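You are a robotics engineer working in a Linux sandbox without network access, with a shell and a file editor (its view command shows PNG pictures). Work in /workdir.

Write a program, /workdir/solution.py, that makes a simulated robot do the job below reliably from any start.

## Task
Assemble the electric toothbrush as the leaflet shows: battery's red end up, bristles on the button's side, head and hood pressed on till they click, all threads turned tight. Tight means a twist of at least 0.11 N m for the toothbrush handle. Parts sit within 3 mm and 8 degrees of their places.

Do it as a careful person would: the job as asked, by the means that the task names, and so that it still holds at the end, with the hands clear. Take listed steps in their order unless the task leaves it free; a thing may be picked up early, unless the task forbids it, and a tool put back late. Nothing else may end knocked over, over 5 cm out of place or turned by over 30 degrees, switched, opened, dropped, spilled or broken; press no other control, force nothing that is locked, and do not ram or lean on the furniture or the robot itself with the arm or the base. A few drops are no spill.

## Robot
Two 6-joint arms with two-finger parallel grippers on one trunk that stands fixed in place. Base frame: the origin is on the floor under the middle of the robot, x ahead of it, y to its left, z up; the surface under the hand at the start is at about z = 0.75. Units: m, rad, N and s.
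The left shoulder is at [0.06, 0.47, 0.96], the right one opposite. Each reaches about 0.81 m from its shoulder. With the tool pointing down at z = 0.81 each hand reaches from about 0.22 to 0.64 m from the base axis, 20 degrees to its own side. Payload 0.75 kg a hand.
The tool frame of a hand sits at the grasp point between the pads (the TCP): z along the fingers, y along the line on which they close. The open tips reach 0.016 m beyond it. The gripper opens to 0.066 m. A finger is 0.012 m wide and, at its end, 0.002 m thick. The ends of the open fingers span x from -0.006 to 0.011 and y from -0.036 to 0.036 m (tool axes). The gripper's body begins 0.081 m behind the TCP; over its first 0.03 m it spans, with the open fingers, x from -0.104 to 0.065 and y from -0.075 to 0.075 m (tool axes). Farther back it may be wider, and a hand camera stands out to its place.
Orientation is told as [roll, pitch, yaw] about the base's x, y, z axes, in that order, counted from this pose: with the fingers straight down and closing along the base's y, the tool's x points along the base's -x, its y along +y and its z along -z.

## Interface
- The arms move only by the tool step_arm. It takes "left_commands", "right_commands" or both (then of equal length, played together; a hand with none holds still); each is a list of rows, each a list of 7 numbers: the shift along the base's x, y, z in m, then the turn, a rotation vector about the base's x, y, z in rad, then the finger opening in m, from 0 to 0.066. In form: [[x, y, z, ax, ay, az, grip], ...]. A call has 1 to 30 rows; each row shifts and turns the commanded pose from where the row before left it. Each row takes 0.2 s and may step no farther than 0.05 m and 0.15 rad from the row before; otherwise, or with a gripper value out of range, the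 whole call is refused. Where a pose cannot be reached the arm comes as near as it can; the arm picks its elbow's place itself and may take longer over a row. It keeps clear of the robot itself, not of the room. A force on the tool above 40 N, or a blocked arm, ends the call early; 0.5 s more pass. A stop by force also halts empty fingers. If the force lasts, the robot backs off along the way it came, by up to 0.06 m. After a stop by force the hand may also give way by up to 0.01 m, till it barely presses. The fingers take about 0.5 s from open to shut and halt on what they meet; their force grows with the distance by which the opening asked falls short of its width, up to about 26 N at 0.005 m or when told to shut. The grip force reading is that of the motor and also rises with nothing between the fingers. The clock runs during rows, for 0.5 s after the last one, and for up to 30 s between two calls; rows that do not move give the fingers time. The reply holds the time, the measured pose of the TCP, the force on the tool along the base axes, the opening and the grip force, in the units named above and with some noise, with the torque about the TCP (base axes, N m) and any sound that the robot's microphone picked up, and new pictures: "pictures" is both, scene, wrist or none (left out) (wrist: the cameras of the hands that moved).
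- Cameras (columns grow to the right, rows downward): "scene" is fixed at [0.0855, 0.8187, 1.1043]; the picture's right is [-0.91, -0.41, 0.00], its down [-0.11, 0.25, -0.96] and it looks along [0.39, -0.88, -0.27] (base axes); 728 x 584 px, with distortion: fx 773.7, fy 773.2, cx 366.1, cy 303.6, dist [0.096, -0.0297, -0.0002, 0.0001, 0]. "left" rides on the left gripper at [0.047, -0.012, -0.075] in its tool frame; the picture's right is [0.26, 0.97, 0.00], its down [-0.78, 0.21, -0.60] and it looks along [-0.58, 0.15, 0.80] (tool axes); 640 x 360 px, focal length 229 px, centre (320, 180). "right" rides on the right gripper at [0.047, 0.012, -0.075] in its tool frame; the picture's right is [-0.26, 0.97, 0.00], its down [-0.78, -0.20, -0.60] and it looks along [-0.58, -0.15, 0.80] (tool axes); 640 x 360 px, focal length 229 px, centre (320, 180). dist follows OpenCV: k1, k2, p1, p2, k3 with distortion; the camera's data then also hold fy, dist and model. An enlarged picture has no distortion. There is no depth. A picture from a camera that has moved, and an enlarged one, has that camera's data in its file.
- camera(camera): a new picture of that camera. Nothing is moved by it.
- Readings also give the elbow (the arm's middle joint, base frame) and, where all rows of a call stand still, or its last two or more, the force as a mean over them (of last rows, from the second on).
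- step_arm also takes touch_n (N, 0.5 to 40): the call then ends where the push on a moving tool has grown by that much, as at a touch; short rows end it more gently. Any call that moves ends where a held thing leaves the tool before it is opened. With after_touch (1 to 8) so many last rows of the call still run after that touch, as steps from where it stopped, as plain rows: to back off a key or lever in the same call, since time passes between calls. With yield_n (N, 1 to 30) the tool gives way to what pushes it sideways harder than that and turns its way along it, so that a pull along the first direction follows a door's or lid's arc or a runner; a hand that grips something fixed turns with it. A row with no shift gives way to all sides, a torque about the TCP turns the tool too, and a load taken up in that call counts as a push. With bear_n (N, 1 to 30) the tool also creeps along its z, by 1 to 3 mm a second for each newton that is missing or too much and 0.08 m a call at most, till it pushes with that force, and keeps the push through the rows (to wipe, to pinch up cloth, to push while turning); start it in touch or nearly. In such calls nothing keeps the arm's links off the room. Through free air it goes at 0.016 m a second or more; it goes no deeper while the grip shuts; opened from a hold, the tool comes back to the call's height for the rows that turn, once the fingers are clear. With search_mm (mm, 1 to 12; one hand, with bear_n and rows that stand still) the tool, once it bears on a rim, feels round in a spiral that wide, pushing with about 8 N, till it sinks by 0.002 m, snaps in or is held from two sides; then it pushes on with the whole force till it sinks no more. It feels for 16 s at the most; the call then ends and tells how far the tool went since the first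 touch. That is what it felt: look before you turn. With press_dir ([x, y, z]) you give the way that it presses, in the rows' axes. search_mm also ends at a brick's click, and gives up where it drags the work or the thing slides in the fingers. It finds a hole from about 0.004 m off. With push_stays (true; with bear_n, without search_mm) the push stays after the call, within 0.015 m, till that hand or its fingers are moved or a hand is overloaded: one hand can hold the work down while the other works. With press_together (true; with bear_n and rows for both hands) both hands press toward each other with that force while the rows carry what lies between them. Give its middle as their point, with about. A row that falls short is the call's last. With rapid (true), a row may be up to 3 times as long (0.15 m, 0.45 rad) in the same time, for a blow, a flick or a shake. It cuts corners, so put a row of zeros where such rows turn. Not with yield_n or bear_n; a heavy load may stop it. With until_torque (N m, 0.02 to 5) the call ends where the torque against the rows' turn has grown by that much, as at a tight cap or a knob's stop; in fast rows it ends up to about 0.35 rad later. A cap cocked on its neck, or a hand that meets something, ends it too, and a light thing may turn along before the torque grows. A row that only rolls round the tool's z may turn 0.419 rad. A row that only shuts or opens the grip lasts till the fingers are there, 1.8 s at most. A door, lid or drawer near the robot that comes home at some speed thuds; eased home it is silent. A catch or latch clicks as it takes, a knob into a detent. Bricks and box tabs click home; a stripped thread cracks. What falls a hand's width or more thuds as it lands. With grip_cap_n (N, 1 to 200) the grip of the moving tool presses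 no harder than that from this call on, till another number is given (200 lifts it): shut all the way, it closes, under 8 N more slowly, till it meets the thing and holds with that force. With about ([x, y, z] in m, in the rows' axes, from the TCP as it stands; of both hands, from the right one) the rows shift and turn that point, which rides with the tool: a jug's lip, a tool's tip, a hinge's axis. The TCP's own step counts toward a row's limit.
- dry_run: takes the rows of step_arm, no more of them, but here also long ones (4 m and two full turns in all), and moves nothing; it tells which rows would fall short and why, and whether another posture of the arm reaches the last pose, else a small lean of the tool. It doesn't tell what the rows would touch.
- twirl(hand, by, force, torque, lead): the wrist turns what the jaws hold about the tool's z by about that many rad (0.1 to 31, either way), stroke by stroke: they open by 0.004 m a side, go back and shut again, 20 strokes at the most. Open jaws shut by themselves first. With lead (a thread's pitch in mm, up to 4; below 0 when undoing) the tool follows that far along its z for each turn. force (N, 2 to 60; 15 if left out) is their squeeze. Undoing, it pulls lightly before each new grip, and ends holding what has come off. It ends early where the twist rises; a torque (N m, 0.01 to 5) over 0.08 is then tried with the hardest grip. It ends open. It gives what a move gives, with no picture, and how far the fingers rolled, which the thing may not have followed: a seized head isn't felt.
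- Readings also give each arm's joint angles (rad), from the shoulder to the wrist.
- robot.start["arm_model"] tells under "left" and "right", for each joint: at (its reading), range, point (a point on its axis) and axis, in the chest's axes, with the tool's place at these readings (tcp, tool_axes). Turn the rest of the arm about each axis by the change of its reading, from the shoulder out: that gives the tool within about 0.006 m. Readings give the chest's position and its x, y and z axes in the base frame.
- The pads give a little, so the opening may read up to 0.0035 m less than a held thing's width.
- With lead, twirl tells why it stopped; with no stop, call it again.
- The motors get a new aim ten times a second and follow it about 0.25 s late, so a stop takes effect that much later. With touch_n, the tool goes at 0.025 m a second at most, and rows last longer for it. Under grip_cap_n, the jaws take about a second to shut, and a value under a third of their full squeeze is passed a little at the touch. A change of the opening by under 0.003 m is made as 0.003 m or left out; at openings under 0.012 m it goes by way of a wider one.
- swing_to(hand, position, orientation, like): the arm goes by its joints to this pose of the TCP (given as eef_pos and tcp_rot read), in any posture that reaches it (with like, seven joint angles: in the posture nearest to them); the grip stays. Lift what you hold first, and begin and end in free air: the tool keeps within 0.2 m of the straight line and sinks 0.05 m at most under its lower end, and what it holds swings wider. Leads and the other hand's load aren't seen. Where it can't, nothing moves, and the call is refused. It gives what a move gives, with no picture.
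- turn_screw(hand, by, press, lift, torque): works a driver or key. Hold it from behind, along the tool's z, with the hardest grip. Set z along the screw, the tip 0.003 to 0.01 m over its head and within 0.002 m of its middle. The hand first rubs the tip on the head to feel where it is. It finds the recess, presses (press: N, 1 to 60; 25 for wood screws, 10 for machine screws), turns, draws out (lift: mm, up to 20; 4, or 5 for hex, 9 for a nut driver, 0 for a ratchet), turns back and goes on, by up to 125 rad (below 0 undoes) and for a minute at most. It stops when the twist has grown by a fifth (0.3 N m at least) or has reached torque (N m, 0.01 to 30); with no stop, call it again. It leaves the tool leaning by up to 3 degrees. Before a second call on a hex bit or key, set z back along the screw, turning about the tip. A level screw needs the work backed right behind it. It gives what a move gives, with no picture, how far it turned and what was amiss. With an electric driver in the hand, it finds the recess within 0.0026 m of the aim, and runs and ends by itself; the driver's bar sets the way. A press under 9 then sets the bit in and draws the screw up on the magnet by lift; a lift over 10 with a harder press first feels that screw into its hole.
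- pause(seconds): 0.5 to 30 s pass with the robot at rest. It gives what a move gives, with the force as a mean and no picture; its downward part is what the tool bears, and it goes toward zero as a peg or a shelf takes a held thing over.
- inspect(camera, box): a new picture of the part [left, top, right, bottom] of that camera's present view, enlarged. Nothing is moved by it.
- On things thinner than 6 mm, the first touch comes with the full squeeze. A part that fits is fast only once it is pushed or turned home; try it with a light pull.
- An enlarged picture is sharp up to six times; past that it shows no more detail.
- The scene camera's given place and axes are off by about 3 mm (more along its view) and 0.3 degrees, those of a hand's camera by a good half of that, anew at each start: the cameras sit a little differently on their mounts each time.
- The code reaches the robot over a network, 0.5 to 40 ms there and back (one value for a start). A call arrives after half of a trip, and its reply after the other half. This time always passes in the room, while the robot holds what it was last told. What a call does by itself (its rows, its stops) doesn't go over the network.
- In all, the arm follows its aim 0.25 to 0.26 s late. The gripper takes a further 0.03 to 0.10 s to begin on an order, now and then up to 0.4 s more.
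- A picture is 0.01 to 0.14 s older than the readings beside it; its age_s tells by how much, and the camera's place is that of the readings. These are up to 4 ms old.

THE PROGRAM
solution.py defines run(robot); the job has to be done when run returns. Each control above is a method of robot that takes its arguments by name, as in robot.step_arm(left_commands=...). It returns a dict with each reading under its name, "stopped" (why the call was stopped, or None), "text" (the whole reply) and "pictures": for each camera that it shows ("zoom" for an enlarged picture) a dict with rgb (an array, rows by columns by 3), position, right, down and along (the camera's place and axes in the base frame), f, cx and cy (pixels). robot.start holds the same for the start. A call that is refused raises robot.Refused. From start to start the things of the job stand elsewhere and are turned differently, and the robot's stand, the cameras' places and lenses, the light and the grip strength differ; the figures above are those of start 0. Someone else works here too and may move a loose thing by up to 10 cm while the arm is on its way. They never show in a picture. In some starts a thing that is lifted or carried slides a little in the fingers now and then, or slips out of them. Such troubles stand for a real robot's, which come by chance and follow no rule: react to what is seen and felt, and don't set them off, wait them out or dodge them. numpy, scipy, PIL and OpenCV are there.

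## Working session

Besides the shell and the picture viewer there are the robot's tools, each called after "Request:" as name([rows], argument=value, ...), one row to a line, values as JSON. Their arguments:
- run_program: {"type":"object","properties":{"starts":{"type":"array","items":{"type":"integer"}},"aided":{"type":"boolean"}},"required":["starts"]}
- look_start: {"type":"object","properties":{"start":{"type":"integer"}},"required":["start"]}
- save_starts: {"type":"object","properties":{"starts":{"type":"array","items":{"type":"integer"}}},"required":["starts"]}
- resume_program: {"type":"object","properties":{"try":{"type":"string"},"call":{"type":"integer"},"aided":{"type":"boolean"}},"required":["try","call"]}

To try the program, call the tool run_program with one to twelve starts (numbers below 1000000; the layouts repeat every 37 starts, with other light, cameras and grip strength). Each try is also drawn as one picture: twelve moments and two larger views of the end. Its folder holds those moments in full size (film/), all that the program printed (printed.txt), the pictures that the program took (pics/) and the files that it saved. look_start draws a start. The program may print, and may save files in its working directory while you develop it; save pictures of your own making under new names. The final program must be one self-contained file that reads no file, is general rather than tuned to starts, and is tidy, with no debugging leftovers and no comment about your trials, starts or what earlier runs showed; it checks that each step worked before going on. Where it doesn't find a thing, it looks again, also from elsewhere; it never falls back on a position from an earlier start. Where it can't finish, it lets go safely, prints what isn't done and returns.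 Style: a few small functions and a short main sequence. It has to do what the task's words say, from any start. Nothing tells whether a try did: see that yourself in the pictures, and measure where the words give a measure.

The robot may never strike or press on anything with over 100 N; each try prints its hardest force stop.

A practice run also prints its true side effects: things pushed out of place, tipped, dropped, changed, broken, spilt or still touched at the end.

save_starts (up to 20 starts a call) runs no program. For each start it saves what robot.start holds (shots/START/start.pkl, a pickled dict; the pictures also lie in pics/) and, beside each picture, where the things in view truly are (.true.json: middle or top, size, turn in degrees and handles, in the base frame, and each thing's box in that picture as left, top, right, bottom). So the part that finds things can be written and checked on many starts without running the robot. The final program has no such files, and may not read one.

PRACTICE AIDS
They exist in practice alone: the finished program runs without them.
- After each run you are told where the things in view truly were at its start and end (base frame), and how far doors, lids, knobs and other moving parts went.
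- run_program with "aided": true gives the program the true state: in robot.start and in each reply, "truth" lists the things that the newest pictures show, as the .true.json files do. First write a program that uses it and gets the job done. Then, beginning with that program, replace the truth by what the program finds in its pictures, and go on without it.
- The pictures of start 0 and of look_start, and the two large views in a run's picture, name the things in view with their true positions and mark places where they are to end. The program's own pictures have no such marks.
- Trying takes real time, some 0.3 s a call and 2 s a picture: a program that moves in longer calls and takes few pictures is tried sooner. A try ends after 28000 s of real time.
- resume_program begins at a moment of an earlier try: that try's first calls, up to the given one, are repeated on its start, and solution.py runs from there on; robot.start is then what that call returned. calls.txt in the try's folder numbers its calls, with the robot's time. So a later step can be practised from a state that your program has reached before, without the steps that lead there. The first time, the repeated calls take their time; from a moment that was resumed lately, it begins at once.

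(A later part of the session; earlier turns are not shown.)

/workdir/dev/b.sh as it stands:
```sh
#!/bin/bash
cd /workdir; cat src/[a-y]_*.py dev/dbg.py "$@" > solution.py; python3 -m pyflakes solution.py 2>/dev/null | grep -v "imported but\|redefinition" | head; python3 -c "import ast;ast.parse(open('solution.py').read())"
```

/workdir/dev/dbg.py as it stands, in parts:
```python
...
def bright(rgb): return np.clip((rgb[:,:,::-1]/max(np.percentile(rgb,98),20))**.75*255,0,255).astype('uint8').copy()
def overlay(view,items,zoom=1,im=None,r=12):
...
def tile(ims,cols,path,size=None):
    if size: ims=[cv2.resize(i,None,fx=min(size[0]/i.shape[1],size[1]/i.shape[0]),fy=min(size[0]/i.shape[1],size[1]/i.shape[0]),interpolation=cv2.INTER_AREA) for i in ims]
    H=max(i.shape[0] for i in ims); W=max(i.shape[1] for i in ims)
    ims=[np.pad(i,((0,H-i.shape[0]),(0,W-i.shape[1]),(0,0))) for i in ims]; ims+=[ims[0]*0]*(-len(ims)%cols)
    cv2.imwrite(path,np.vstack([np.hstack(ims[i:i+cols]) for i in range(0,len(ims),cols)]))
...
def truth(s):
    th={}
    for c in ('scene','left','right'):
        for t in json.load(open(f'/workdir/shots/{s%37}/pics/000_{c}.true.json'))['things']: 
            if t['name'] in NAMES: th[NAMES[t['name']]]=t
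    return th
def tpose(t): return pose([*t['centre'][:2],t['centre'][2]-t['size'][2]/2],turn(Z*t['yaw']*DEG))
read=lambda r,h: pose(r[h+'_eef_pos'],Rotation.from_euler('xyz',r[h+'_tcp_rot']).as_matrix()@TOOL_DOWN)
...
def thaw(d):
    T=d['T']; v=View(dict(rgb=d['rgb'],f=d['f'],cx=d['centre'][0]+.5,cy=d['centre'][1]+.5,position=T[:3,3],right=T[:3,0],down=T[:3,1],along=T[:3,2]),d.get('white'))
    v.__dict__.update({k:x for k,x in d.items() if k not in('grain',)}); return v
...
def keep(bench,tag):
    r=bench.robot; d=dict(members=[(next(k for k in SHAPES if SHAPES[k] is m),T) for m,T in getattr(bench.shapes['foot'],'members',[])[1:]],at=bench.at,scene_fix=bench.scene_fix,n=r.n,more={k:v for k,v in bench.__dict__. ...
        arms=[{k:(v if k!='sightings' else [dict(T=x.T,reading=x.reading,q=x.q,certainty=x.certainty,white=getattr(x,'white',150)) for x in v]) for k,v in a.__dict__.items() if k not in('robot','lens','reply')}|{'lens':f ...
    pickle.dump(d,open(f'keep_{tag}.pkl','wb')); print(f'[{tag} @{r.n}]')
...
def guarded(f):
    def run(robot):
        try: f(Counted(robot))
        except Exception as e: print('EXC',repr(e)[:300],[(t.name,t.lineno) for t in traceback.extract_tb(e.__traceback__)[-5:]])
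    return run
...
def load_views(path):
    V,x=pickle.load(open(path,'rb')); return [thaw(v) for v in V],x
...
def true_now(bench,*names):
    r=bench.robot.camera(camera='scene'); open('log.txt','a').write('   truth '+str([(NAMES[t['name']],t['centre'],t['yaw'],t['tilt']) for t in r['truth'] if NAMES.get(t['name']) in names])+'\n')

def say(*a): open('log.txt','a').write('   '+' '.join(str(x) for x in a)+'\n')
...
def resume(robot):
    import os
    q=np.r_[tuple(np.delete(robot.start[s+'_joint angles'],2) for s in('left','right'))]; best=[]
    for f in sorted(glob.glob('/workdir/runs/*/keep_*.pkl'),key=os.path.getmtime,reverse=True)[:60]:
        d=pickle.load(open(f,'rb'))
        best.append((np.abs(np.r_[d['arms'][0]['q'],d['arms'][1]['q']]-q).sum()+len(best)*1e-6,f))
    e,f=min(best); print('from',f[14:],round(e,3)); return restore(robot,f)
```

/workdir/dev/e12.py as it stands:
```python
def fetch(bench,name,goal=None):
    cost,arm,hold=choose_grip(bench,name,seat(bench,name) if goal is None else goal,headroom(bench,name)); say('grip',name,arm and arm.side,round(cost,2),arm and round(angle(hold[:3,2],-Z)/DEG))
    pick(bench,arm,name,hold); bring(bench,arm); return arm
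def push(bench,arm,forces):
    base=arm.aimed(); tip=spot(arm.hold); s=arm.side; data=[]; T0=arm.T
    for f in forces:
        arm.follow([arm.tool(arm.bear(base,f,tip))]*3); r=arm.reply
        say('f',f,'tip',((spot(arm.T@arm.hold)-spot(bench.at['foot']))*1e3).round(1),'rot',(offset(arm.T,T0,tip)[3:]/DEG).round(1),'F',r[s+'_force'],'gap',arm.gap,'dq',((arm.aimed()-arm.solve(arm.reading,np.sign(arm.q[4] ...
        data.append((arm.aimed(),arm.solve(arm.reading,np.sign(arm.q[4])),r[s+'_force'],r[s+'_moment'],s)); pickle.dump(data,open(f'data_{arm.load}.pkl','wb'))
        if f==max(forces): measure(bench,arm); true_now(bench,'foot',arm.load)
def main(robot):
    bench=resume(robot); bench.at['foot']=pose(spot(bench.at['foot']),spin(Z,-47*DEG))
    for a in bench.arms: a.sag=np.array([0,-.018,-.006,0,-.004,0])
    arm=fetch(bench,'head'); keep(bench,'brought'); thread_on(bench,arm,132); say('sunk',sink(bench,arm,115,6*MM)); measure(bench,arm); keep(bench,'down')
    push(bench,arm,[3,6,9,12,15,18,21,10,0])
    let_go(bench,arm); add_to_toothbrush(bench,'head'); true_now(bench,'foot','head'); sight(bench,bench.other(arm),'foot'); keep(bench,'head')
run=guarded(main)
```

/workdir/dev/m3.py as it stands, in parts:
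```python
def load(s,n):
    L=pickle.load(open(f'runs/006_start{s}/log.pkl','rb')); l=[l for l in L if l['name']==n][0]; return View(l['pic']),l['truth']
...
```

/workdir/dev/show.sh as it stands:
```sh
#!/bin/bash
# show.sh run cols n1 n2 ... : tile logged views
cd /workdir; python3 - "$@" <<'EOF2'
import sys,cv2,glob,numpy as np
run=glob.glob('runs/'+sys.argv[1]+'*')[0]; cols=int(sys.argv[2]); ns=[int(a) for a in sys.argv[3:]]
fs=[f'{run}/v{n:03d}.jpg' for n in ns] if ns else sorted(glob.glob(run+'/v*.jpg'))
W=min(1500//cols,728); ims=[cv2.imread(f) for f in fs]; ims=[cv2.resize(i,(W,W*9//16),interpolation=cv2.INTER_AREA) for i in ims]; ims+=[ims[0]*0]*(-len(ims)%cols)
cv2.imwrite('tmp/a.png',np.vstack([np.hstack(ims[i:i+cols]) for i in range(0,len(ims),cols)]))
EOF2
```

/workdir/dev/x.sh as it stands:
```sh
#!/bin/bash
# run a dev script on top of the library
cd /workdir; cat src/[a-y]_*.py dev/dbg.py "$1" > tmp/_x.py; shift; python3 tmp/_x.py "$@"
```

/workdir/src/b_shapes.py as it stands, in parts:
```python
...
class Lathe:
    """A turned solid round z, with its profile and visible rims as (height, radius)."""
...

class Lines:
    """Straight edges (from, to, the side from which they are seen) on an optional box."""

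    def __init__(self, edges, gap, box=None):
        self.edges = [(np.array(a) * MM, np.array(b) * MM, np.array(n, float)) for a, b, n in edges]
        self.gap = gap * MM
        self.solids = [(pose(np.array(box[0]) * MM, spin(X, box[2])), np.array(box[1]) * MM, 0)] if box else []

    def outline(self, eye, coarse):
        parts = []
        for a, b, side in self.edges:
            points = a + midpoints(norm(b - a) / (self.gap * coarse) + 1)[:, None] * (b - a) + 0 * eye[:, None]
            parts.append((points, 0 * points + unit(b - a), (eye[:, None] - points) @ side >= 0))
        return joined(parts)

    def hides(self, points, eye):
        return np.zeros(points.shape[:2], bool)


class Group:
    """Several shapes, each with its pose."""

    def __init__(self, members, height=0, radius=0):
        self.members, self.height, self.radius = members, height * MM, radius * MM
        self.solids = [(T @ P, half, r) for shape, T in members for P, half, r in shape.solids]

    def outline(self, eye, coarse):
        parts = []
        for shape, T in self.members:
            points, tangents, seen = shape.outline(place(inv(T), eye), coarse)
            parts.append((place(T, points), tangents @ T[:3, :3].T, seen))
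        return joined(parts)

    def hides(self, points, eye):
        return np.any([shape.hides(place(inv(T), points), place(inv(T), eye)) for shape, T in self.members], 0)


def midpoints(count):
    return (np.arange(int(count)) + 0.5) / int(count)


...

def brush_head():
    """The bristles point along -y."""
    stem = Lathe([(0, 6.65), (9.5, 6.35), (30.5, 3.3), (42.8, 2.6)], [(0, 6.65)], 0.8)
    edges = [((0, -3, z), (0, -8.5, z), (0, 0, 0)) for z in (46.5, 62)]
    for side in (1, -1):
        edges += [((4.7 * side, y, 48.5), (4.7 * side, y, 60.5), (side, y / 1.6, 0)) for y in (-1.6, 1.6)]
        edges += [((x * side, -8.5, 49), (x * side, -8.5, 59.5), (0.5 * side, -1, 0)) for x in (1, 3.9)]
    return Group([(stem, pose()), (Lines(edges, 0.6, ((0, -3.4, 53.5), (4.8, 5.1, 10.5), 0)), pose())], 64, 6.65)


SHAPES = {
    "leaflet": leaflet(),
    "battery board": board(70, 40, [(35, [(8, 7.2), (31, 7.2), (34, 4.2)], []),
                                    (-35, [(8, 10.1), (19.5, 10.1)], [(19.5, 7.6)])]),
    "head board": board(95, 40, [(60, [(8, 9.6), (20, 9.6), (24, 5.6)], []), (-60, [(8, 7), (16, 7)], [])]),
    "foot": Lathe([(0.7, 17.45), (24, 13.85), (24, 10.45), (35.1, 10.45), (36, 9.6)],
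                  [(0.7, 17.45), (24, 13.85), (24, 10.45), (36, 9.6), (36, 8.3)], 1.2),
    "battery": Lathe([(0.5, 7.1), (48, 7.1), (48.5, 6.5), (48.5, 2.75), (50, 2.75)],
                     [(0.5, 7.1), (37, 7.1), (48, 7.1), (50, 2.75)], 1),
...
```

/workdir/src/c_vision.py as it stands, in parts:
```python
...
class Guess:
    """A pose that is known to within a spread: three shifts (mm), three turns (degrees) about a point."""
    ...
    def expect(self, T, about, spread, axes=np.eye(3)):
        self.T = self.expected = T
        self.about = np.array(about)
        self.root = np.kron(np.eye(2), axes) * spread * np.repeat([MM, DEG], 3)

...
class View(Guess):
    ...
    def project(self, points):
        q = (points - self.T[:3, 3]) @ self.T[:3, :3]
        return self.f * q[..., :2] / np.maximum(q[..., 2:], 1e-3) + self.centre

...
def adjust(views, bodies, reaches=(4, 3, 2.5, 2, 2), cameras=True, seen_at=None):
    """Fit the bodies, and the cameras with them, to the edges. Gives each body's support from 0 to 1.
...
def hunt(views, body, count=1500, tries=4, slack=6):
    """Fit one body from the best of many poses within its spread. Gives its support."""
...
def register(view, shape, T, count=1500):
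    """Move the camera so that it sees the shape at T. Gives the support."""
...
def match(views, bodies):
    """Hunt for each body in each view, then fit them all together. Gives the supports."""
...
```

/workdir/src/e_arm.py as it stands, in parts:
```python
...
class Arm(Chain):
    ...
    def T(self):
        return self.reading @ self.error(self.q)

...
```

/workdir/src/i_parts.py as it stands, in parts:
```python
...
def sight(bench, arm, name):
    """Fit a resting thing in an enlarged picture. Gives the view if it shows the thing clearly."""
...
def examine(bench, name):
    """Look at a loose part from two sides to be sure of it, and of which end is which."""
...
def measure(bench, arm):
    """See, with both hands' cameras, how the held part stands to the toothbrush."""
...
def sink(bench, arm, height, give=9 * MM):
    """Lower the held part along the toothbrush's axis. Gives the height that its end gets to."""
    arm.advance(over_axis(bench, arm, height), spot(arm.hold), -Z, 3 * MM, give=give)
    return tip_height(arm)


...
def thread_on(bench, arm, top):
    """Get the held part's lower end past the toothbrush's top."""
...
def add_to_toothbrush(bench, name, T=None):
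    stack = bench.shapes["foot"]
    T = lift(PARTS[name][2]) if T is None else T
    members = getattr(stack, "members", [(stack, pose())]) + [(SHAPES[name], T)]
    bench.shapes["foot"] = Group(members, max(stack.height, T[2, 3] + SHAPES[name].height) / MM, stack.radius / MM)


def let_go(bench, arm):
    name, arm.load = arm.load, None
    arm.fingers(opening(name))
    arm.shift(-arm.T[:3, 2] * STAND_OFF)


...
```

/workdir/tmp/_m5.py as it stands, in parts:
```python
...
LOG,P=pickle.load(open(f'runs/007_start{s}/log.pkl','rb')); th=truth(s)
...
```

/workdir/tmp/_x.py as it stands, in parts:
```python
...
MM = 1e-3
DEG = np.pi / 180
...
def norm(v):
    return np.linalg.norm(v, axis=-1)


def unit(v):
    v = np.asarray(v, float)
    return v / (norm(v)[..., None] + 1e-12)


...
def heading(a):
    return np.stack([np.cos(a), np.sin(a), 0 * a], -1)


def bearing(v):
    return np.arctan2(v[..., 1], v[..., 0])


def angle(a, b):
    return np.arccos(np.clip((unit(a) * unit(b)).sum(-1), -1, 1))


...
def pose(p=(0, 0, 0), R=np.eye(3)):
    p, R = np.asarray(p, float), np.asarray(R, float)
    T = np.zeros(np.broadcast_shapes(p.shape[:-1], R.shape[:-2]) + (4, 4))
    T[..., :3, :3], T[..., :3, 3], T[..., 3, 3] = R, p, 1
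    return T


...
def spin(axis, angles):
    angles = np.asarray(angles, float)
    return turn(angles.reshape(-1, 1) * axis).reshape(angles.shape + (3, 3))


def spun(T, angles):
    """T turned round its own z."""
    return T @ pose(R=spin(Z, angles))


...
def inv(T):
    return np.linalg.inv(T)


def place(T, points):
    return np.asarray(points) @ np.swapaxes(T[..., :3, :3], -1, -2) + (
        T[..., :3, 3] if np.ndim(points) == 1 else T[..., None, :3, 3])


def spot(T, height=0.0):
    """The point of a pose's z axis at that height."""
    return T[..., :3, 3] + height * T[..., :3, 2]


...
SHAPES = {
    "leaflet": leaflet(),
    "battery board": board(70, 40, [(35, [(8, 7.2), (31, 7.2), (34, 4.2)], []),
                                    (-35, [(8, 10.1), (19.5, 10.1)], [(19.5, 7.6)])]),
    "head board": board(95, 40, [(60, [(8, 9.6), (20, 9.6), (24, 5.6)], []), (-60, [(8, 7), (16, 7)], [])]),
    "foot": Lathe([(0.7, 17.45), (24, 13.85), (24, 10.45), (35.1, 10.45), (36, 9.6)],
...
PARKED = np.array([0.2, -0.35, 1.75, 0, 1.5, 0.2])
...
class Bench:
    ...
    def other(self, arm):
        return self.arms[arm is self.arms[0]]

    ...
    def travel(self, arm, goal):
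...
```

Request:
resume_program(try="034_start42", call=336, aided=true)

```text
start 42: the program ran to its end; ended at 437 s after 90 calls; force stops 0; side effects: none; picture: runs/035_start42/film.png
truly, at the start (base frame, m): toothbrush foot middle [0.369, -0.039, 0.768], turned -75.0 degrees; toothbrush battery middle [0.357, 0.152, 0.783], turned 74.0 degrees; colour ring middle [0.384, -0.124, 0.77], turned -90.0 degrees; toothbrush handle middle [0.33, 0.083, 0.771], turned -3.0 degrees; brush head middle [0.383, -0.184, 0.79], turned -90.0 degrees; toothbrush hood middle [0.299, -0.263, 0.762], turned -7.0 degrees; toothbrush leaflet middle [0.549, 0.005, 0.883], turned -87.0 degrees; battery board middle [0.359, 0.145, 0.767], turned -85.0 degrees; brush head board middle [0.384, -0.184, 0.762], turned -90.0 degrees; hand soap pump middle [0.726, -0.186, 0.937], slid to -0.0 (shut 0.0, open 0.013); hand soap bottle collar middle [0.734, -0.193, 0.836], turned -132.0 degrees; pointed cap middle [0.727, -0.065, 0.841], turned -90.0 degrees; hand soap bottle middle [0.734, -0.193, 0.828], turned -132.0 degrees; round cap middle [0.733, -0.099, 0.829], turned -82.0 degrees; saline bottle middle [0.727, -0.065, 0.787], turned -90.0 degrees; cooling lotion bottle middle [0.733, -0.099, 0.788], turned -82.0 degrees
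truly, at the end (base frame, m): toothbrush foot middle [0.364, -0.04, 0.768], turned 103.0 degrees; colour ring middle [0.364, -0.04, 0.861], turned -95.0 degrees; toothbrush handle middle [0.364, -0.04, 0.828], turned -45.0 degrees; brush head middle [0.363, -0.04, 0.897], turned -39.0 degrees; toothbrush hood middle [0.299, -0.263, 0.762], turned -7.0 degrees; battery board middle [0.359, 0.145, 0.767], turned -85.0 degrees; toothbrush leaflet middle [0.549, 0.005, 0.883], turned -87.0 degrees; brush head board middle [0.383, -0.185, 0.762], turned -89.0 degrees; pointed cap middle [0.727, -0.065, 0.841], turned -90.0 degrees; round cap middle [0.733, -0.099, 0.829], turned -82.0 degrees; saline bottle middle [0.727, -0.065, 0.787], turned -90.0 degrees; hand soap pump middle [0.726, -0.186, 0.937], slid to -0.0 (shut 0.0, open 0.013); cooling lotion bottle middle [0.733, -0.099, 0.788], turned -82.0 degrees; hand soap bottle collar middle [0.734, -0.193, 0.836], turned -132.0 degrees; hand soap bottle middle [0.734, -0.193, 0.828], turned -132.0 degrees; crumpled tissue middle [0.622, 0.319, 0.757], its own corners [[0.555, 0.332, 0.76], [0.608, 0.255, 0.758], [0.688, 0.299, 0.756], [0.653, 0.386, 0.755]], 74% lying open
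truly, parts that move: hand soap pump slides from 0 (shut) to 13 (open) mm: -0 at the start, -0 to -0 on the way, -0 at the end
from 034_start42/keep_ring.pkl 0.02
[brought @364]
[down @410]
[head @426]
```

```bash
cd /workdir && cat runs/035_start42/log.txt | sed 's/, /,/g; s/  */ /g'
```

```text
 grip head right 1.16 0
0 sight head 0.53
 adv 17.1/0.2 13.1/0.6 10.4/0.2 7.7/0.1 4.3/0.2 0.6/0.5
- grasp head miss=[0.38,0.25,-0.63] turn=[-0.0,-0.26,0.44]
- gap head gap=10.6 force=32.9
 adv 7.9/0.0 8.1/1.5 7.8/3.9 4.9/3.0 2.0/1.9 0.4/0.5
 adv 24.1/0.9 15.5/0.4 8.0/0.4 0.9/0.2 -1.6/1.1
1 load head 0.46 change=[0.3,-0.1,-1.6,-0.1,1.4,-0.9]
2 measure head [0.36,0.66]
3 measure head [0.36,0.66] change=[0.3,0.1,1.4,0.2,-2.7,0.2] off=[0.3,2.1,159.5] tilt=[0.4,-2.4]
 adv 15.4/0.9 13.5/0.3 11.5/0.0 8.4/0.1 4.7/0.7 2.0/1.1 -3.6/1.2
4 measure head [0.2,0.59]
5 measure head [0.2,0.59] change=[3.9,0.6,-0.4,-0.1,1.2,0.3] off=[-2.4,-4.9,138.1] tilt=[0.6,1.4]
 adv 16.5/1.6 13.9/1.3 7.5/1.7 6.5/1.0 5.0/0.6 2.3/1.0 0.2/0.6
6 measure head [0.38,0.67]
7 measure head [0.38,0.67] change=[-4.0,-0.4,-1.2,0.2,-0.9,0.1] off=[2.3,3.5,141.7] tilt=[-0.3,-1.0]
 adv 13.1/0.1 9.9/0.4 8.2/0.2 6.6/0.4 4.7/0.5 2.3/0.2 0.3/0.1
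8 measure head [0.38,0.63]
9 measure head [0.38,0.63] change=[0.17,-0.23,-0.14,0.13,-0.53,-0.08] off=[0.1,-0.4,141.5] tilt=[-0.42,-0.54]
 adv 12.4/0.5 10.5/0.2 7.4/0.2 3.3/0.5 2.0/0.1 0.2/0.3
 !408 step_arm {'heard': 'snap'}
 adv 8.2/0.4 6.1/0.7 3.7/0.5 3.2/1.5 1.5/0.6 -1.0/0.1
 sunk 113.93011985749534
10 measure head [0.31,0.56]
11 measure head [0.31,0.56] change=[0.5,0.1,0.5,-0.2,-1.1,-0.1] off=[-0.1,0.2,114.4] tilt=[-0.9,-2.4]
 f 3 tip [ 0.1 0.5 114.3] rot [ 0.1 -0.2 0. ] F [0.2,-0.8,13.5] gap 0.0106 dq [ 1. 12. 2. 2. 4. -1.]
 f 6 tip [ 0.1 0.5 114.2] rot [ 0.1 -0.2 0. ] F [-1.1,-1.7,17.5] gap 0.0106 dq [ 1. 19. 6. 1. 4. -1.]
 f 9 tip [ 0. 0.5 114. ] rot [ 0.1 -0.2 0. ] F [3.6,5.0,22.8] gap 0.0104 dq [ 1. 27. 9. 1. 5. -1.]
 f 12 tip [ -0.3 -0.5 113.6] rot [-0.2 -0.1 -0.1] F [-6.9,-8.0,21.9] gap 0.0106 dq [ 0. 32. 15. 3. -0. -3.]
 f 15 tip [ -0.2 -0.4 113.4] rot [-0.2 -0.1 -0.1] F [-3.7,-4.6,26.0] gap 0.0106 dq [ 0. 38. 19. 3. -0. -3.]
 f 18 tip [ -0.6 -0.9 111.4] rot [-0.3 -0.1 -0.2] F [0.5,0.6,28.4] gap 0.0108 dq [ 0. 45. 18. 3. 4. -5.]
 f 21 tip [ -1.3 -1.7 107.5] rot [-0.6 0.2 -0.1] F [-1.1,-2.3,28.2] gap 0.0112 dq [ 1. 46. 19. 0. 6. -3.]
12 measure head [0.24,0.54]
13 measure head [0.24,0.54] change=[-1.7,0.0,0.3,0.8,-1.2,-0.8] off=[0.3,1.7,107.1] tilt=[-1.4,-2.3]
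 truth [('foot',[0.364,-0.04,0.768],103.0,1),('head',[0.362,-0.043,0.897],-39.0,1)]
 f 10 tip [ 0.7 1.7 105.7] rot [-1.6 0.8 -0.1] F [-2.7,-3.3,15.0] gap 0.0112 dq [ 1. 8. 20. 3. -9. -2.]
 f 0 tip [ 0.9 2.8 106.1] rot [-1.4 0.8 -0.1] F [2.0,1.7,5.7] gap 0.0112 dq [ 0. -17. 12. 3. -10. -2.]
 truth [('foot',[0.364,-0.04,0.768],103.0,0),('head',[0.363,-0.04,0.897],-39.0,0)]
14 sight foot 0.46
```

```bash
cd /workdir && dev/show.sh 035 2 0 8 9 14
```

```text
(no output)
```

View /workdir/tmp/a.png

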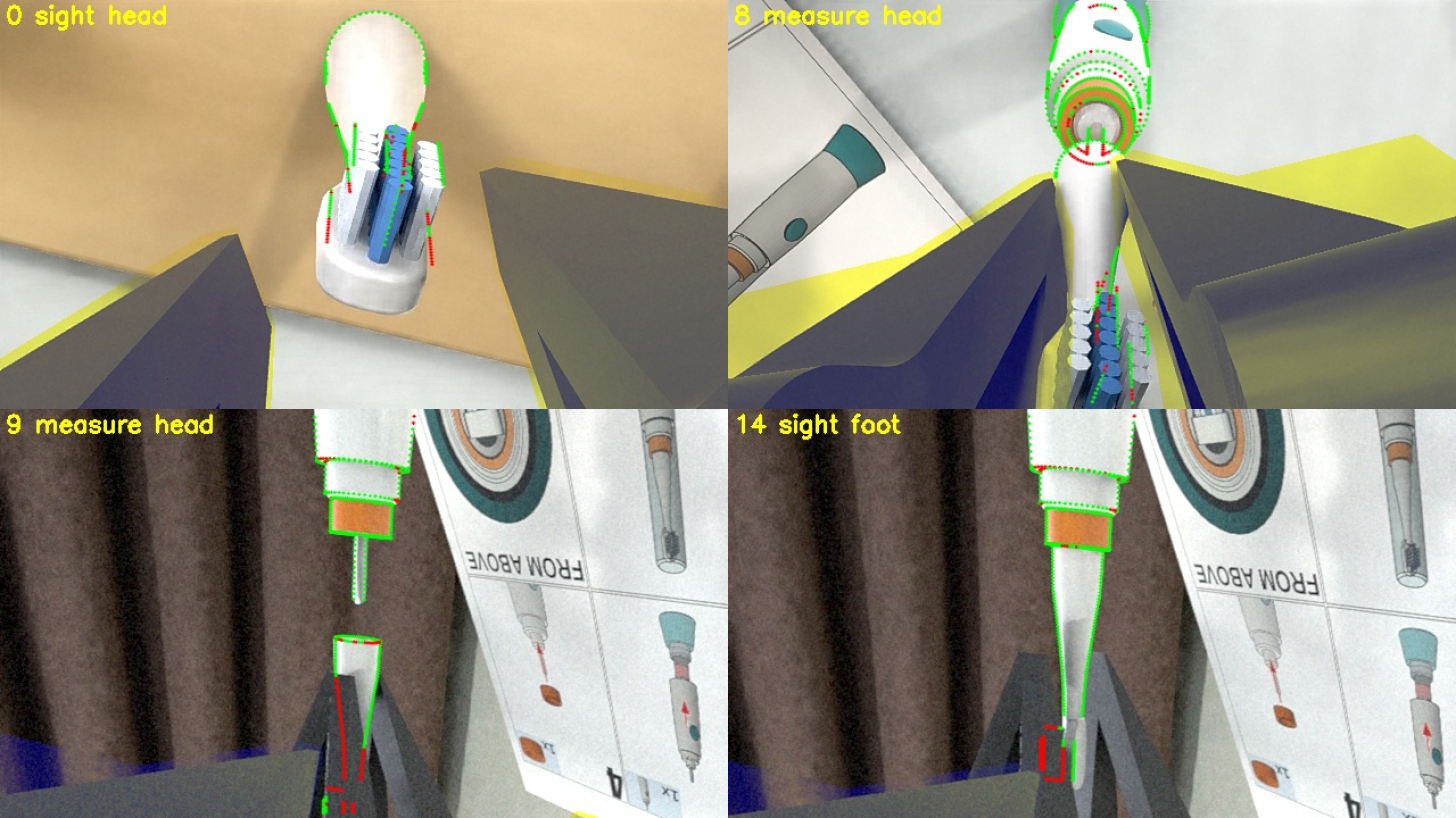

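```bash
cd /workdir && cat > dev/t.py <<'EOF'
ims=[]
for s in (37,42,49,52):
    V,at=load_views(f'runs/013_start{s}/close.pkl'); V=V[3:7]; t=truth(s)['head']; T=tpose(t)
    stem=SHAPES['head'].members[0][0]
    for v in V:
        b=Guess(T,spot(T),(1e-3,)*6,stem); v.T=v.expected
        register(v,stem,T,800)
        e=place(inv(T),v.T[:3,3])-Z*.054; az=np.degrees(np.arctan2(e[0],-e[1])); el=90-angle(e,Z)/DEG
        y=-8.5 if abs(az)<50 else 0
        g=np.mgrid[68:38:-.1,-11:11:.1]; P=np.stack([g[1],0*g[0]+y,g[0]],-1) if abs(az)<50 or abs(az)>130 else np.stack([0*g[0],g[1]-3,g[0]],-1)
        im=cv2.remap(bright(v.rgb),v.project(place(T,P.reshape(-1,3)*MM)).reshape(300,220,2).astype('f4'),None,cv2.INTER_CUBIC)
        for k in range(0,300,50): im[k+30,:8]=(0,0,255)
        for k in range(10,220,50): im[-8:,k]=(0,0,255)
        cv2.putText(im,f'{az:.0f} {el:.0f}',(2,14),0,.5,(0,0,255),1); ims.append((abs(az),im))
ims.sort(key=lambda x:x[0]); tile([i for _,i in ims[:12]],6,'tmp/a.png')
EOF
dev/x.sh dev/t.py
```

```text
(no output)
```

View /workdir/tmp/a.png

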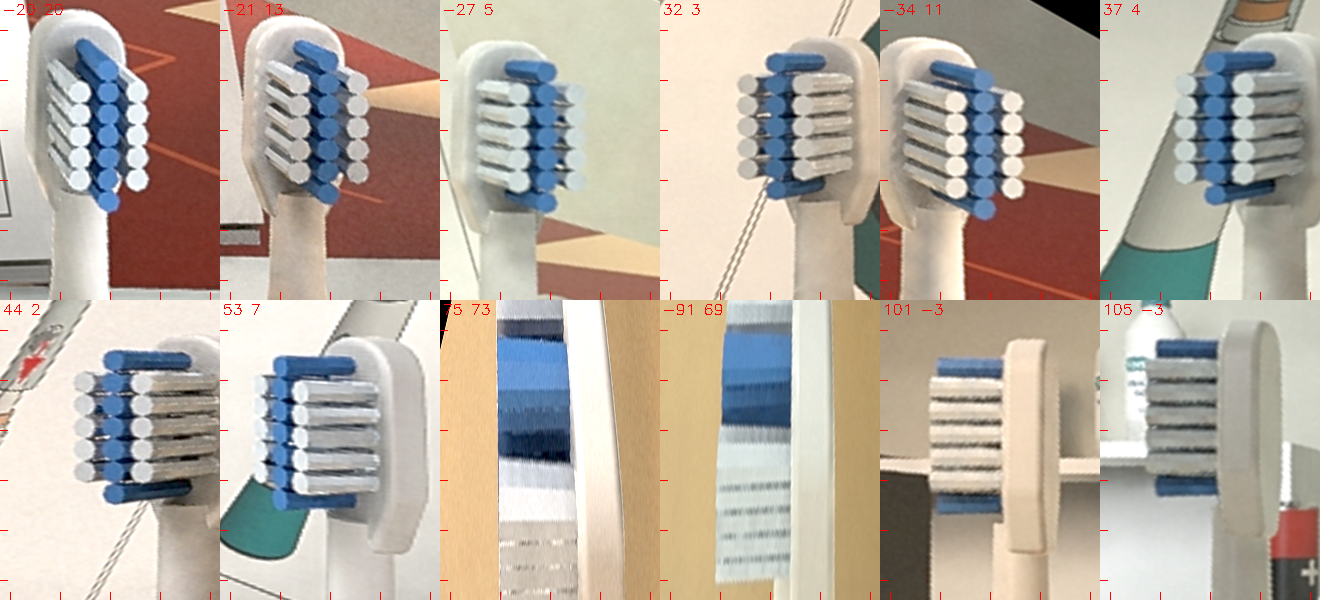

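```bash
cd /workdir && python3 - <<'EOF'
p='src/b_shapes.py'; s=open(p).read()
a=s.index('class Lines:'); b=s.index('class Group:')
s=s[:a]+'''class Lines:
    """Straight edges (from, to, the side from which they are seen) on an optional box."""

    def __init__(self, edges, gap, box=None):
        self.points, self.tangents, self.sides = np.moveaxis(np.array(
            [((a + t * (b - a)) * MM, unit(b - a), side) for a, b, side in np.array(edges, float)
             for t in midpoints(norm(b - a) / gap + 1)]), 1, 0)
        self.solids = [(pose(np.array(box[0]) * MM, spin(X, box[2])), np.array(box[1]) * MM, 0)] if box else []

    def outline(self, eye, coarse):
        points = self.points[::coarse] + 0 * eye[:, None]
        return points, 0 * points + self.tangents[::coarse], ((eye[:, None] - points) * self.sides[::coarse]).sum(-1) >= 0

    def hides(self, points, eye):
        return np.zeros(points.shape[:2], bool)


'''+s[b:]
a=s.index('def brush_head():'); b=s.index('SHAPES = {')
s=s[:a]+'''def brush_head():
    """The bristles point along -y."""
    stem = Lathe([(0, 6.65), (9.5, 6.35), (30.5, 3.3), (42.8, 2.6)], [(0, 6.65)], 0.6)
    edges = [((0, -2.5, z), (0, -8.5, z), (0, 0, 0)) for z in (47, 62)]
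    rim = np.array([(3, 0, 43), (4.8, 0, 48.5), (4.8, 0, 60), (4.2, 0, 62.2), (2.6, 0, 63.6), (0, 0, 64)])
    for side in (1, -1):
        for a, b in zip(rim * (side, 1, 1), rim[1:] * (side, 1, 1)):
            out = unit(np.cross(Y * side, b - a))
            edges += [(a + Y * y, b + Y * y, out + 0.6 * Y * y) for y in (-1.6, 1.6)]
    corners = np.roll(heading(np.arange(9) * np.pi / 4), 1, axis=1)[:, [1, 0, 2]] * 1.15
    for x, count in ((-2.9, 5), (0, 7), (2.9, 5)):
        for z in 54.5 + 2.15 * (np.arange(count) - count // 2):
            tuft = corners + (x, -8.5, z)
            edges += [(a, b, (0.1 * x, -1, 0)) for a, b in zip(tuft, tuft[1:]) if abs(a[2] - b[2]) > 0.5]
    return Group([(stem, pose()), (Lines(edges, 0.6, ((0, -3.4, 53.5), (4.8, 5.1, 10.5), 0)), pose())], 64, 6.65)


'''+s[b:]
open(p,'w').write(s)
EOF
cat > dev/t.py <<'EOF'
ims=[]; data=[]
for s in (37,42,49,52):
    V,at=load_views(f'runs/013_start{s}/close.pkl'); data+=[(v,tpose(truth(s)['head'])) for v in V[3:7]]
v,B=pickle.load(open('runs/035_start42/v000.pkl','rb')); data.append((thaw(v),pose(spot(B[0][0]),spin(Z,-89*DEG))))
for v,T in data:
    out=[]
    for d0 in (-12,0,12):
        v.T=v.expected; b=Guess(spun(T,d0*DEG),spot(T),(3,3,1,.1,.1,10),SHAPES['head']); sup,=match([v],[b]); out.append(f'{bearing((inv(T)@b.T)[:3,0])/DEG:5.1f} ({sup:.2f})')
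    e=place(inv(T),v.T[:3,3])-Z*.054; az=np.degrees(np.arctan2(e[0],-e[1])); el=90-angle(e,Z)/DEG
    print(f'{az:5.0f} {el:3.0f} {v.f/norm(e)/1e3:4.1f}',*out)
    c=v.project(spot(b.T,.052)); im=overlay(v,[(b.shape,b.T)],3,r=14); ims.append(cv2.getRectSubPix(im,(400,400),tuple(c*3)))
tile(ims[::3],3,'tmp/a.png')
EOF
dev/x.sh dev/t.py
```

```text
   44   2  4.4   1.2 (0.58)   1.3 (0.58)   1.3 (0.58)
  114  -3  3.9   6.9 (0.56)   7.4 (0.56)   8.1 (0.56)
  -21  12  4.4  -1.0 (0.56)  -0.9 (0.56)  -0.8 (0.56)
   73  73  9.9  -1.4 (0.45)  -1.5 (0.46)  -1.3 (0.45)
   54   7  4.2   0.2 (0.61)   0.4 (0.61)   0.8 (0.61)
  -20  20  4.3   0.6 (0.67)   0.6 (0.67)   0.7 (0.67)
  119  15  6.4 -24.6 (0.60)   9.9 (0.55)  12.0 (0.60)
 -147  75  8.7   0.7 (0.49)   1.4 (0.51)  -0.6 (0.48)
   38   4  4.3  -0.8 (0.62)  -0.6 (0.62)  -0.4 (0.62)
  105  -3  3.8   5.4 (0.63)   6.6 (0.59)   7.1 (0.59)
  -26   5  4.2  -1.7 (0.58)  -1.2 (0.59)  -1.1 (0.59)
  -93  70  7.5 -10.1 (0.55) -10.0 (0.55)  -7.8 (0.55)
   33   3  4.4   0.7 (0.51)   0.8 (0.51)   0.8 (0.50)
  101  -3  3.9   9.3 (0.54)  10.8 (0.58)  11.1 (0.59)
  -35  12  4.6  -1.4 (0.60)  -1.4 (0.60)  -1.3 (0.60)
 -125  72  7.8 -11.2 (0.50) -10.9 (0.50)  13.6 (0.46)
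   15  65  9.3  -0.3 (0.57)  -0.2 (0.56)  -0.2 (0.57)
```

View /workdir/tmp/a.png

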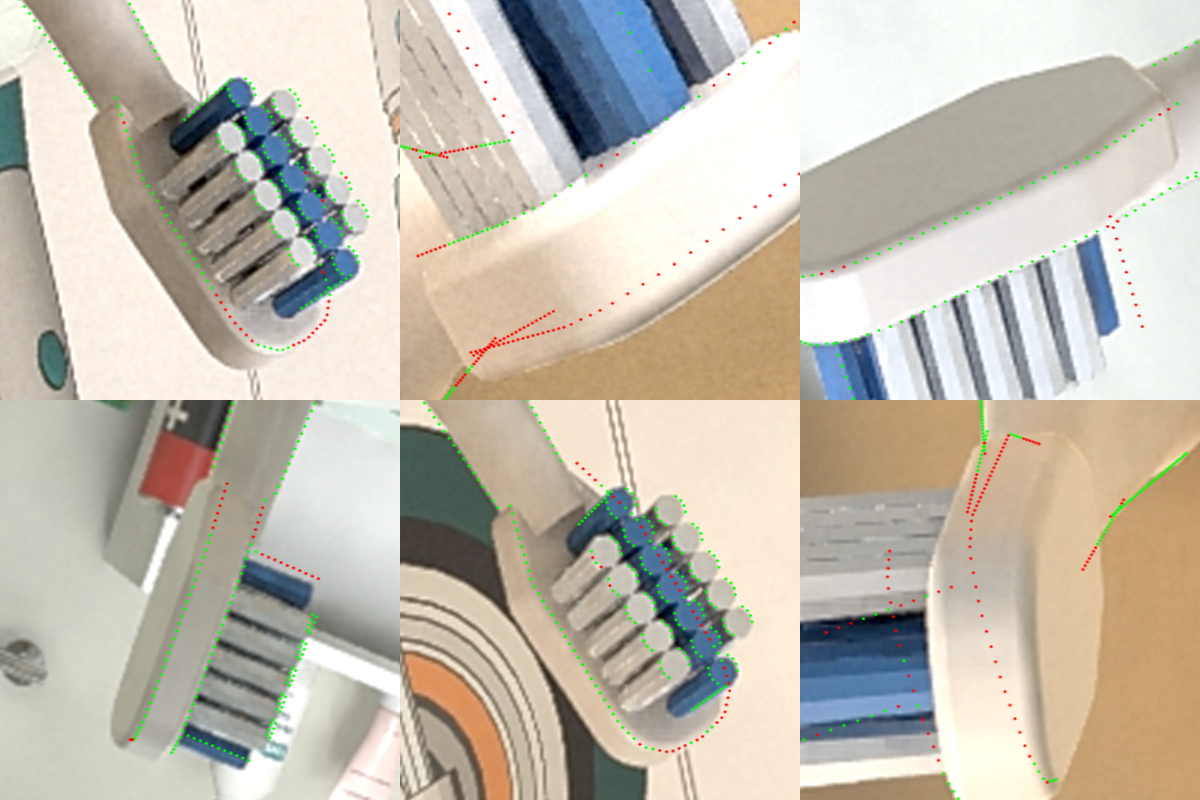

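```bash
cd /workdir && cat > dev/t.py <<'EOF'
def head(p):
    stem = Lathe([(0, 6.65), (9.5, 6.35), (30.5, 3.3), (42.8, 2.6)], [(0, 6.65)], 0.6)
    edges = [((0, -2.5, z), (0, -p['tip'], z), (0, 0, 0)) for z in (p['zc']-3*p['pitch']-1.05, p['zc']+3*p['pitch']+1.05)]
    w,t=p['w'],p['top']
    rim = np.array([(p['w0'], 0, p['bot']), (w, 0, p['knee']), (w, 0, t-4), (w-.6, 0, t-1.8), (w-2.2, 0, t-.4), (0, 0, t)])
    for side in (1, -1):
        for a, b in zip(rim * (side, 1, 1), rim[1:] * (side, 1, 1)):
            out = unit(np.cross(Y * side, b - a))
            edges += [(a + Y * y, b + Y * y, out + Y * np.sign(y)) for y in (-p['f'], p['b'])]
    corners = np.roll(heading(np.arange(9) * np.pi / 4), 1, axis=1)[:, [1, 0, 2]] * p['r']
    for x, count in ((-p['x'], 5), (0, 7), (p['x'], 5)):
        for z in p['zc'] + p['pitch'] * (np.arange(count) - count // 2):
            tuft = corners + (x, -p['tip'], z)
            edges += [(a, b, (0.1 * x, -1, 0)) for a, b in zip(tuft, tuft[1:]) if abs(a[2] - b[2]) > 0.5]
    return Group([(stem, pose()), (Lines(edges, 0.6, ((0, -3.4, 53.5), (4.8, 5.1, 10.5), 0)), pose())], 64, 6.65)
data=[]
for s in (37,42,49,52):
    V,at=load_views(f'runs/013_start{s}/close.pkl'); data+=[(v,tpose(truth(s)['head'])) for v in V[3:7]]
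v,B=pickle.load(open('runs/035_start42/v000.pkl','rb')); data.append((thaw(v),pose(spot(B[0][0]),spin(Z,-89*DEG))))
p=dict(tip=8.7,zc=54.5,pitch=2.15,x=2.9,r=1.15,f=1.5,b=2.2,w=4.8,w0=3,top=64,bot=43,knee=48.5)
for v,T in data: v.T=v.expected; register(v,head(p),T,1500)
def score(p,keep=False):
    S=head(p); tot=0
    for v,T in data:
        b=Guess(T,spot(T),(1,1,1,.1,.1,.3),S); tot+=adjust([v],[b],(4,2.5,2,2),cameras=False)[0]
        if keep: v.T=T@inv(b.T)@v.T
    return tot/len(data)
best=score(p); print(best)
for step in (.4,.2,.2,.1):
    for k in p:
        for d in (1,-1):
            while True:
                q=dict(p); q[k]=round(p[k]+d*step*(.25 if k=='pitch' else 1),3); s=score(q)
                if s>best: best,p=s,q
                else: break
    for v,T in data: v.expect(v.T,v.about,(1,1,1,.1,.1,.1)); register(v,head(p),T,600)
    best=score(p); print(round(best,3),p)
for v,T in data:
    out=[]
    for d0 in (-12,0,12):
        b=Guess(spun(T,d0*DEG),spot(T),(3,3,1,.1,.1,10),head(p)); sup=hunt([v],b,2000); out.append(f'{bearing((inv(T)@b.T)[:3,0])/DEG:5.1f} ({sup:.2f})')
    e=place(inv(T),v.T[:3,3])-Z*.054; az=np.degrees(np.arctan2(e[0],-e[1])); el=90-angle(e,Z)/DEG
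    print(f'{az:5.0f} {el:3.0f}',*out)
EOF
time dev/x.sh dev/t.py
```

```text
0.5304175927874057
0.55 {'tip': 8.7, 'zc': 54.9, 'pitch': 2.15, 'x': 2.9, 'r': 1.15, 'f': 1.1, 'b': 2.2, 'w': 4.8, 'w0': 2.6, 'top': 64.4, 'bot': 43, 'knee': 48.5}
0.58 {'tip': 8.5, 'zc': 54.9, 'pitch': 2.2, 'x': 2.9, 'r': 1.15, 'f': 1.1, 'b': 2.4, 'w': 4.8, 'w0': 2.6, 'top': 64.6, 'bot': 43, 'knee': 48.5}
0.583 {'tip': 8.5, 'zc': 55.1, 'pitch': 2.2, 'x': 2.9, 'r': 1.15, 'f': 1.1, 'b': 2.4, 'w': 4.8, 'w0': 2.6, 'top': 64.6, 'bot': 43.8, 'knee': 48.5}
0.592 {'tip': 8.4, 'zc': 55.0, 'pitch': 2.2, 'x': 2.9, 'r': 1.15, 'f': 1.0, 'b': 2.4, 'w': 4.8, 'w0': 2.9, 'top': 64.5, 'bot': 43.8, 'knee': 48.6}
   44   2  -0.4 (0.63)  -0.4 (0.63)  -0.4 (0.63)
  114  -2  -1.1 (0.59)  -0.9 (0.59)  -0.7 (0.59)
  -21  13  -0.5 (0.60)  -0.5 (0.60)  -0.4 (0.60)
   75  73  -1.4 (0.47)  -1.3 (0.47)  -1.1 (0.47)
   53   7  -0.4 (0.68)  -0.3 (0.68)  -0.2 (0.68)
  -20  20  -0.1 (0.72)  -0.1 (0.72)  -0.1 (0.72)
  119  15   1.2 (0.61)   1.4 (0.61)   1.5 (0.61)
 -145  76   0.9 (0.53)   1.1 (0.54)   1.2 (0.54)
   37   4   0.4 (0.68)   0.4 (0.68)   0.4 (0.68)
  105  -3  -2.2 (0.65)  -1.9 (0.65)   7.6 (0.61)
  -27   6  -0.4 (0.61)  -0.4 (0.61)  -0.3 (0.61)
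  -90  69  -8.7 (0.60)  -8.5 (0.60)  -6.7 (0.59)
   32   3  -1.3 (0.49)  -0.7 (0.51)  -0.7 (0.51)
  101  -3   0.1 (0.60)   0.3 (0.60)   0.6 (0.60)
  -34  12  -0.1 (0.64)   0.0 (0.64)   0.1 (0.64)
 -121  72  -6.3 (0.47)  -5.7 (0.46) -10.1 (0.46)
   15  65  -0.4 (0.63)  -0.4 (0.63)  -0.4 (0.63)
real	0m35.950s
user	0m35.737s
sys	0m0.337s
```

```bash
cd /workdir && python3 - <<'EOF'
p='src/b_shapes.py'; s=open(p).read()
a=s.index('def brush_head():'); b=s.index('SHAPES = {')
s=s[:a]+'''def brush_head():
    """The bristles point along -y."""
    stem = Lathe([(0, 6.65), (9.5, 6.35), (30.5, 3.3), (42.8, 2.6)], [(0, 6.65)], 0.6)
    edges = [((0, -2.5, z), (0, -8.45, z), (0, 0, 0)) for z in (47.35, 62.65)]
    plate = np.array([(2.9, 0, 43.8), (4.8, 0, 48.6), (4.8, 0, 60.5), (4.2, 0, 62.7), (2.6, 0, 64.1), (0, 0, 64.5)])
    for side in (1, -1):
        for a, b in zip(plate * (side, 1, 1), plate[1:] * (side, 1, 1)):
            edges += [(a + Y * y, b + Y * y, unit(np.cross(Y * side, b - a)) + Y * np.sign(y)) for y in (-1, 2.4)]
    for x, count in ((-2.9, 5), (0, 7), (2.9, 5)):
        for z in 55 + 2.2 * (np.arange(count) - count // 2):
            tuft = 1.15 * heading(np.arange(9) * np.pi / 4)[:, [0, 2, 1]] + (x, -8.45, z)
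            edges += [(a, b, (0.1 * x, -1, 0)) for a, b in zip(tuft, tuft[1:]) if abs(a[2] - b[2]) > 0.5]
    return Group([(stem, pose()), (Lines(edges, 0.6, ((0, -3, 54), (4.8, 5.5, 10.5), 0)), pose())], 64.5, 6.65)


'''+s[b:]
open(p,'w').write(s)
s=open('dev/e12.py').read(); a=s.index('def main')
open('dev/e12.py','w').write(s[:a]+'''def main(robot):
    bench=resume(robot); bench.travel(bench.arms[1],PARKED); say(examine(bench,'hood'),bench.at['hood'][:3,2]); keep(bench,'examined')
    arm=fetch(bench,'hood'); keep(bench,'brought'); thread_on(bench,arm,179); say('sunk',sink(bench,arm,150)); measure(bench,arm); say('sunk',sink(bench,arm,122)); measure(bench,arm); keep(bench,'mid'); say('sunk',sink(bench,arm,99,6*MM)); measure(bench,arm); keep(bench,'down')
    push(bench,arm,[3,6,9,12,15,8,0])
    let_go(bench,arm); add_to_toothbrush(bench,'hood'); true_now(bench,'foot','hood'); sight(bench,bench.other(arm),'foot'); keep(bench,'hood')
run=guarded(main)
''')
EOF
dev/b.sh dev/e12.py
```

```text
(no output)
```

Request:
resume_program(try="035_start42", call=426, aided=true)

```text
start 42: the program ran to its end; ended at 437 s after 0 calls; force stops 0; side effects: none; picture: runs/036_start42/film.png
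truly, at the start (base frame, m): toothbrush foot middle [0.369, -0.039, 0.768], turned -75.0 degrees; toothbrush battery middle [0.357, 0.152, 0.783], turned 74.0 degrees; colour ring middle [0.384, -0.124, 0.77], turned -90.0 degrees; toothbrush handle middle [0.33, 0.083, 0.771], turned -3.0 degrees; brush head middle [0.383, -0.184, 0.79], turned -90.0 degrees; toothbrush hood middle [0.299, -0.263, 0.762], turned -7.0 degrees; toothbrush leaflet middle [0.549, 0.005, 0.883], turned -87.0 degrees; battery board middle [0.359, 0.145, 0.767], turned -85.0 degrees; brush head board middle [0.384, -0.184, 0.762], turned -90.0 degrees; hand soap pump middle [0.726, -0.186, 0.937], slid to -0.0 (shut 0.0, open 0.013); hand soap bottle collar middle [0.734, -0.193, 0.836], turned -132.0 degrees; pointed cap middle [0.727, -0.065, 0.841], turned -90.0 degrees; hand soap bottle middle [0.734, -0.193, 0.828], turned -132.0 degrees; round cap middle [0.733, -0.099, 0.829], turned -82.0 degrees; saline bottle middle [0.727, -0.065, 0.787], turned -90.0 degrees; cooling lotion bottle middle [0.733, -0.099, 0.788], turned -82.0 degrees
truly, at the end (base frame, m): toothbrush foot middle [0.364, -0.04, 0.768], turned 103.0 degrees; colour ring middle [0.364, -0.04, 0.861], turned -95.0 degrees; toothbrush handle middle [0.364, -0.04, 0.828], turned -45.0 degrees; brush head middle [0.363, -0.04, 0.897], turned -39.0 degrees; toothbrush hood middle [0.299, -0.263, 0.762], turned -7.0 degrees; battery board middle [0.359, 0.145, 0.767], turned -85.0 degrees; toothbrush leaflet middle [0.549, 0.005, 0.883], turned -87.0 degrees; brush head board middle [0.383, -0.185, 0.762], turned -89.0 degrees; pointed cap middle [0.727, -0.065, 0.841], turned -90.0 degrees; round cap middle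 [0.733, -0.099, 0.829], turned -82.0 degrees; saline bottle middle [0.727, -0.065, 0.787], turned -90.0 degrees; hand soap pump middle [0.726, -0.186, 0.937], slid to -0.0 (shut 0.0, open 0.013); cooling lotion bottle middle [0.733, -0.099, 0.788], turned -82.0 degrees; hand soap bottle collar middle [0.734, -0.193, 0.836], turned -132.0 degrees; hand soap bottle middle [0.734, -0.193, 0.828], turned -132.0 degrees; leather pouch middle [0.753, 0.098, 0.789]
truly, parts that move: hand soap pump slides from 0 (shut) to 13 (open) mm: -0 at the start, -0 to -0 on the way, -0 at the end
from 035_start42/keep_head.pkl 0.02
EXC Mishap('the right arm has no clear way') [('run', 1491), ('main', 1549), ('travel', 862)]
```

```bash
cd /workdir && cat runs/036_start42/log.txt | sed 's/, /,/g; s/  */ /g'
```

```text
cat: runs/036_start42/log.txt: No such file or directory
```

```bash
cd /workdir && sed -i 's/bench=resume(robot); bench.travel(bench.arms\[1\],PARKED)/bench=resume(robot); bench.arms[1].shift(Z*.04); bench.travel(bench.arms[1],PARKED)/' dev/e12.py && dev/b.sh dev/e12.py
```

```text
(no output)
```

Request:
resume_program(try="035_start42", call=426, aided=true)

```text
start 42: the program ran to its end; ended at 464 s after 28 calls; force stops 0; side effects: tb hood is still touched; picture: runs/037_start42/film.png
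truly, at the start (base frame, m): toothbrush foot middle [0.369, -0.039, 0.768], turned -75.0 degrees; toothbrush battery middle [0.357, 0.152, 0.783], turned 74.0 degrees; colour ring middle [0.384, -0.124, 0.77], turned -90.0 degrees; toothbrush handle middle [0.33, 0.083, 0.771], turned -3.0 degrees; brush head middle [0.383, -0.184, 0.79], turned -90.0 degrees; toothbrush hood middle [0.299, -0.263, 0.762], turned -7.0 degrees; toothbrush leaflet middle [0.549, 0.005, 0.883], turned -87.0 degrees; battery board middle [0.359, 0.145, 0.767], turned -85.0 degrees; brush head board middle [0.384, -0.184, 0.762], turned -90.0 degrees; hand soap pump middle [0.726, -0.186, 0.937], slid to -0.0 (shut 0.0, open 0.013); hand soap bottle collar middle [0.734, -0.193, 0.836], turned -132.0 degrees; pointed cap middle [0.727, -0.065, 0.841], turned -90.0 degrees; hand soap bottle middle [0.734, -0.193, 0.828], turned -132.0 degrees; round cap middle [0.733, -0.099, 0.829], turned -82.0 degrees; saline bottle middle [0.727, -0.065, 0.787], turned -90.0 degrees; cooling lotion bottle middle [0.733, -0.099, 0.788], turned -82.0 degrees
truly, at the end (base frame, m): toothbrush foot middle [0.364, -0.04, 0.768], turned 103.0 degrees; colour ring middle [0.364, -0.04, 0.861], turned -95.0 degrees; toothbrush handle middle [0.364, -0.04, 0.828], turned -45.0 degrees; brush head middle [0.363, -0.04, 0.897], turned -39.0 degrees; toothbrush hood middle [0.301, -0.262, 0.803], turned -13.0 degrees; brush head board middle [0.383, -0.185, 0.762], turned -89.0 degrees; battery board middle [0.359, 0.145, 0.767], turned -85.0 degrees; toothbrush leaflet middle [0.549, 0.005, 0.883], turned -87.0 degrees; hand soap bottle middle [0.734, -0.193, 0.828], turned -132.0 degrees; hand soap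 bottle collar middle [0.734, -0.193, 0.836], turned -132.0 degrees; hand soap pump middle [0.726, -0.186, 0.937], slid to -0.0 (shut 0.0, open 0.013)
truly, parts that move: hand soap pump slides from 0 (shut) to 13 (open) mm: -0 at the start, -0 to -0 on the way, -0 at the end
from 035_start42/keep_head.pkl 0.02
[examined @433]
EXC Mishap('the right arm refused a move: it found no way there; nothing moved') [('bring', 1429), ('travel', 864), ('swing', 677), ('_act2', 1517), ('act', 647)]
```

```bash
cd /workdir && cat runs/037_start42/log.txt | sed 's/, /,/g; s/  */ /g'
```

```text
0 sight hood 0.64
1 examine hood [0.64,0.59]
2 sight hood 0.66
3 examine hood [0.63,0.57]
 True [-0.127 -0.992 -0.002]
 grip hood right 2.16 90
4 sight hood 0.62
 adv 14.2/1.9 11.4/2.3 6.9/2.6 4.2/2.3 1.3/0.8 -0.3/1.0
- grasp hood miss=[-0.27,-0.95,0.27] turn=[0.44,-0.89,0.45]
- gap hood gap=22.3 force=32.9
 adv 7.9/0.8 6.5/2.4 3.0/1.5 0.3/0.5
 adv 23.9/1.1 15.7/1.1 7.7/0.7 -0.5/0.5
```

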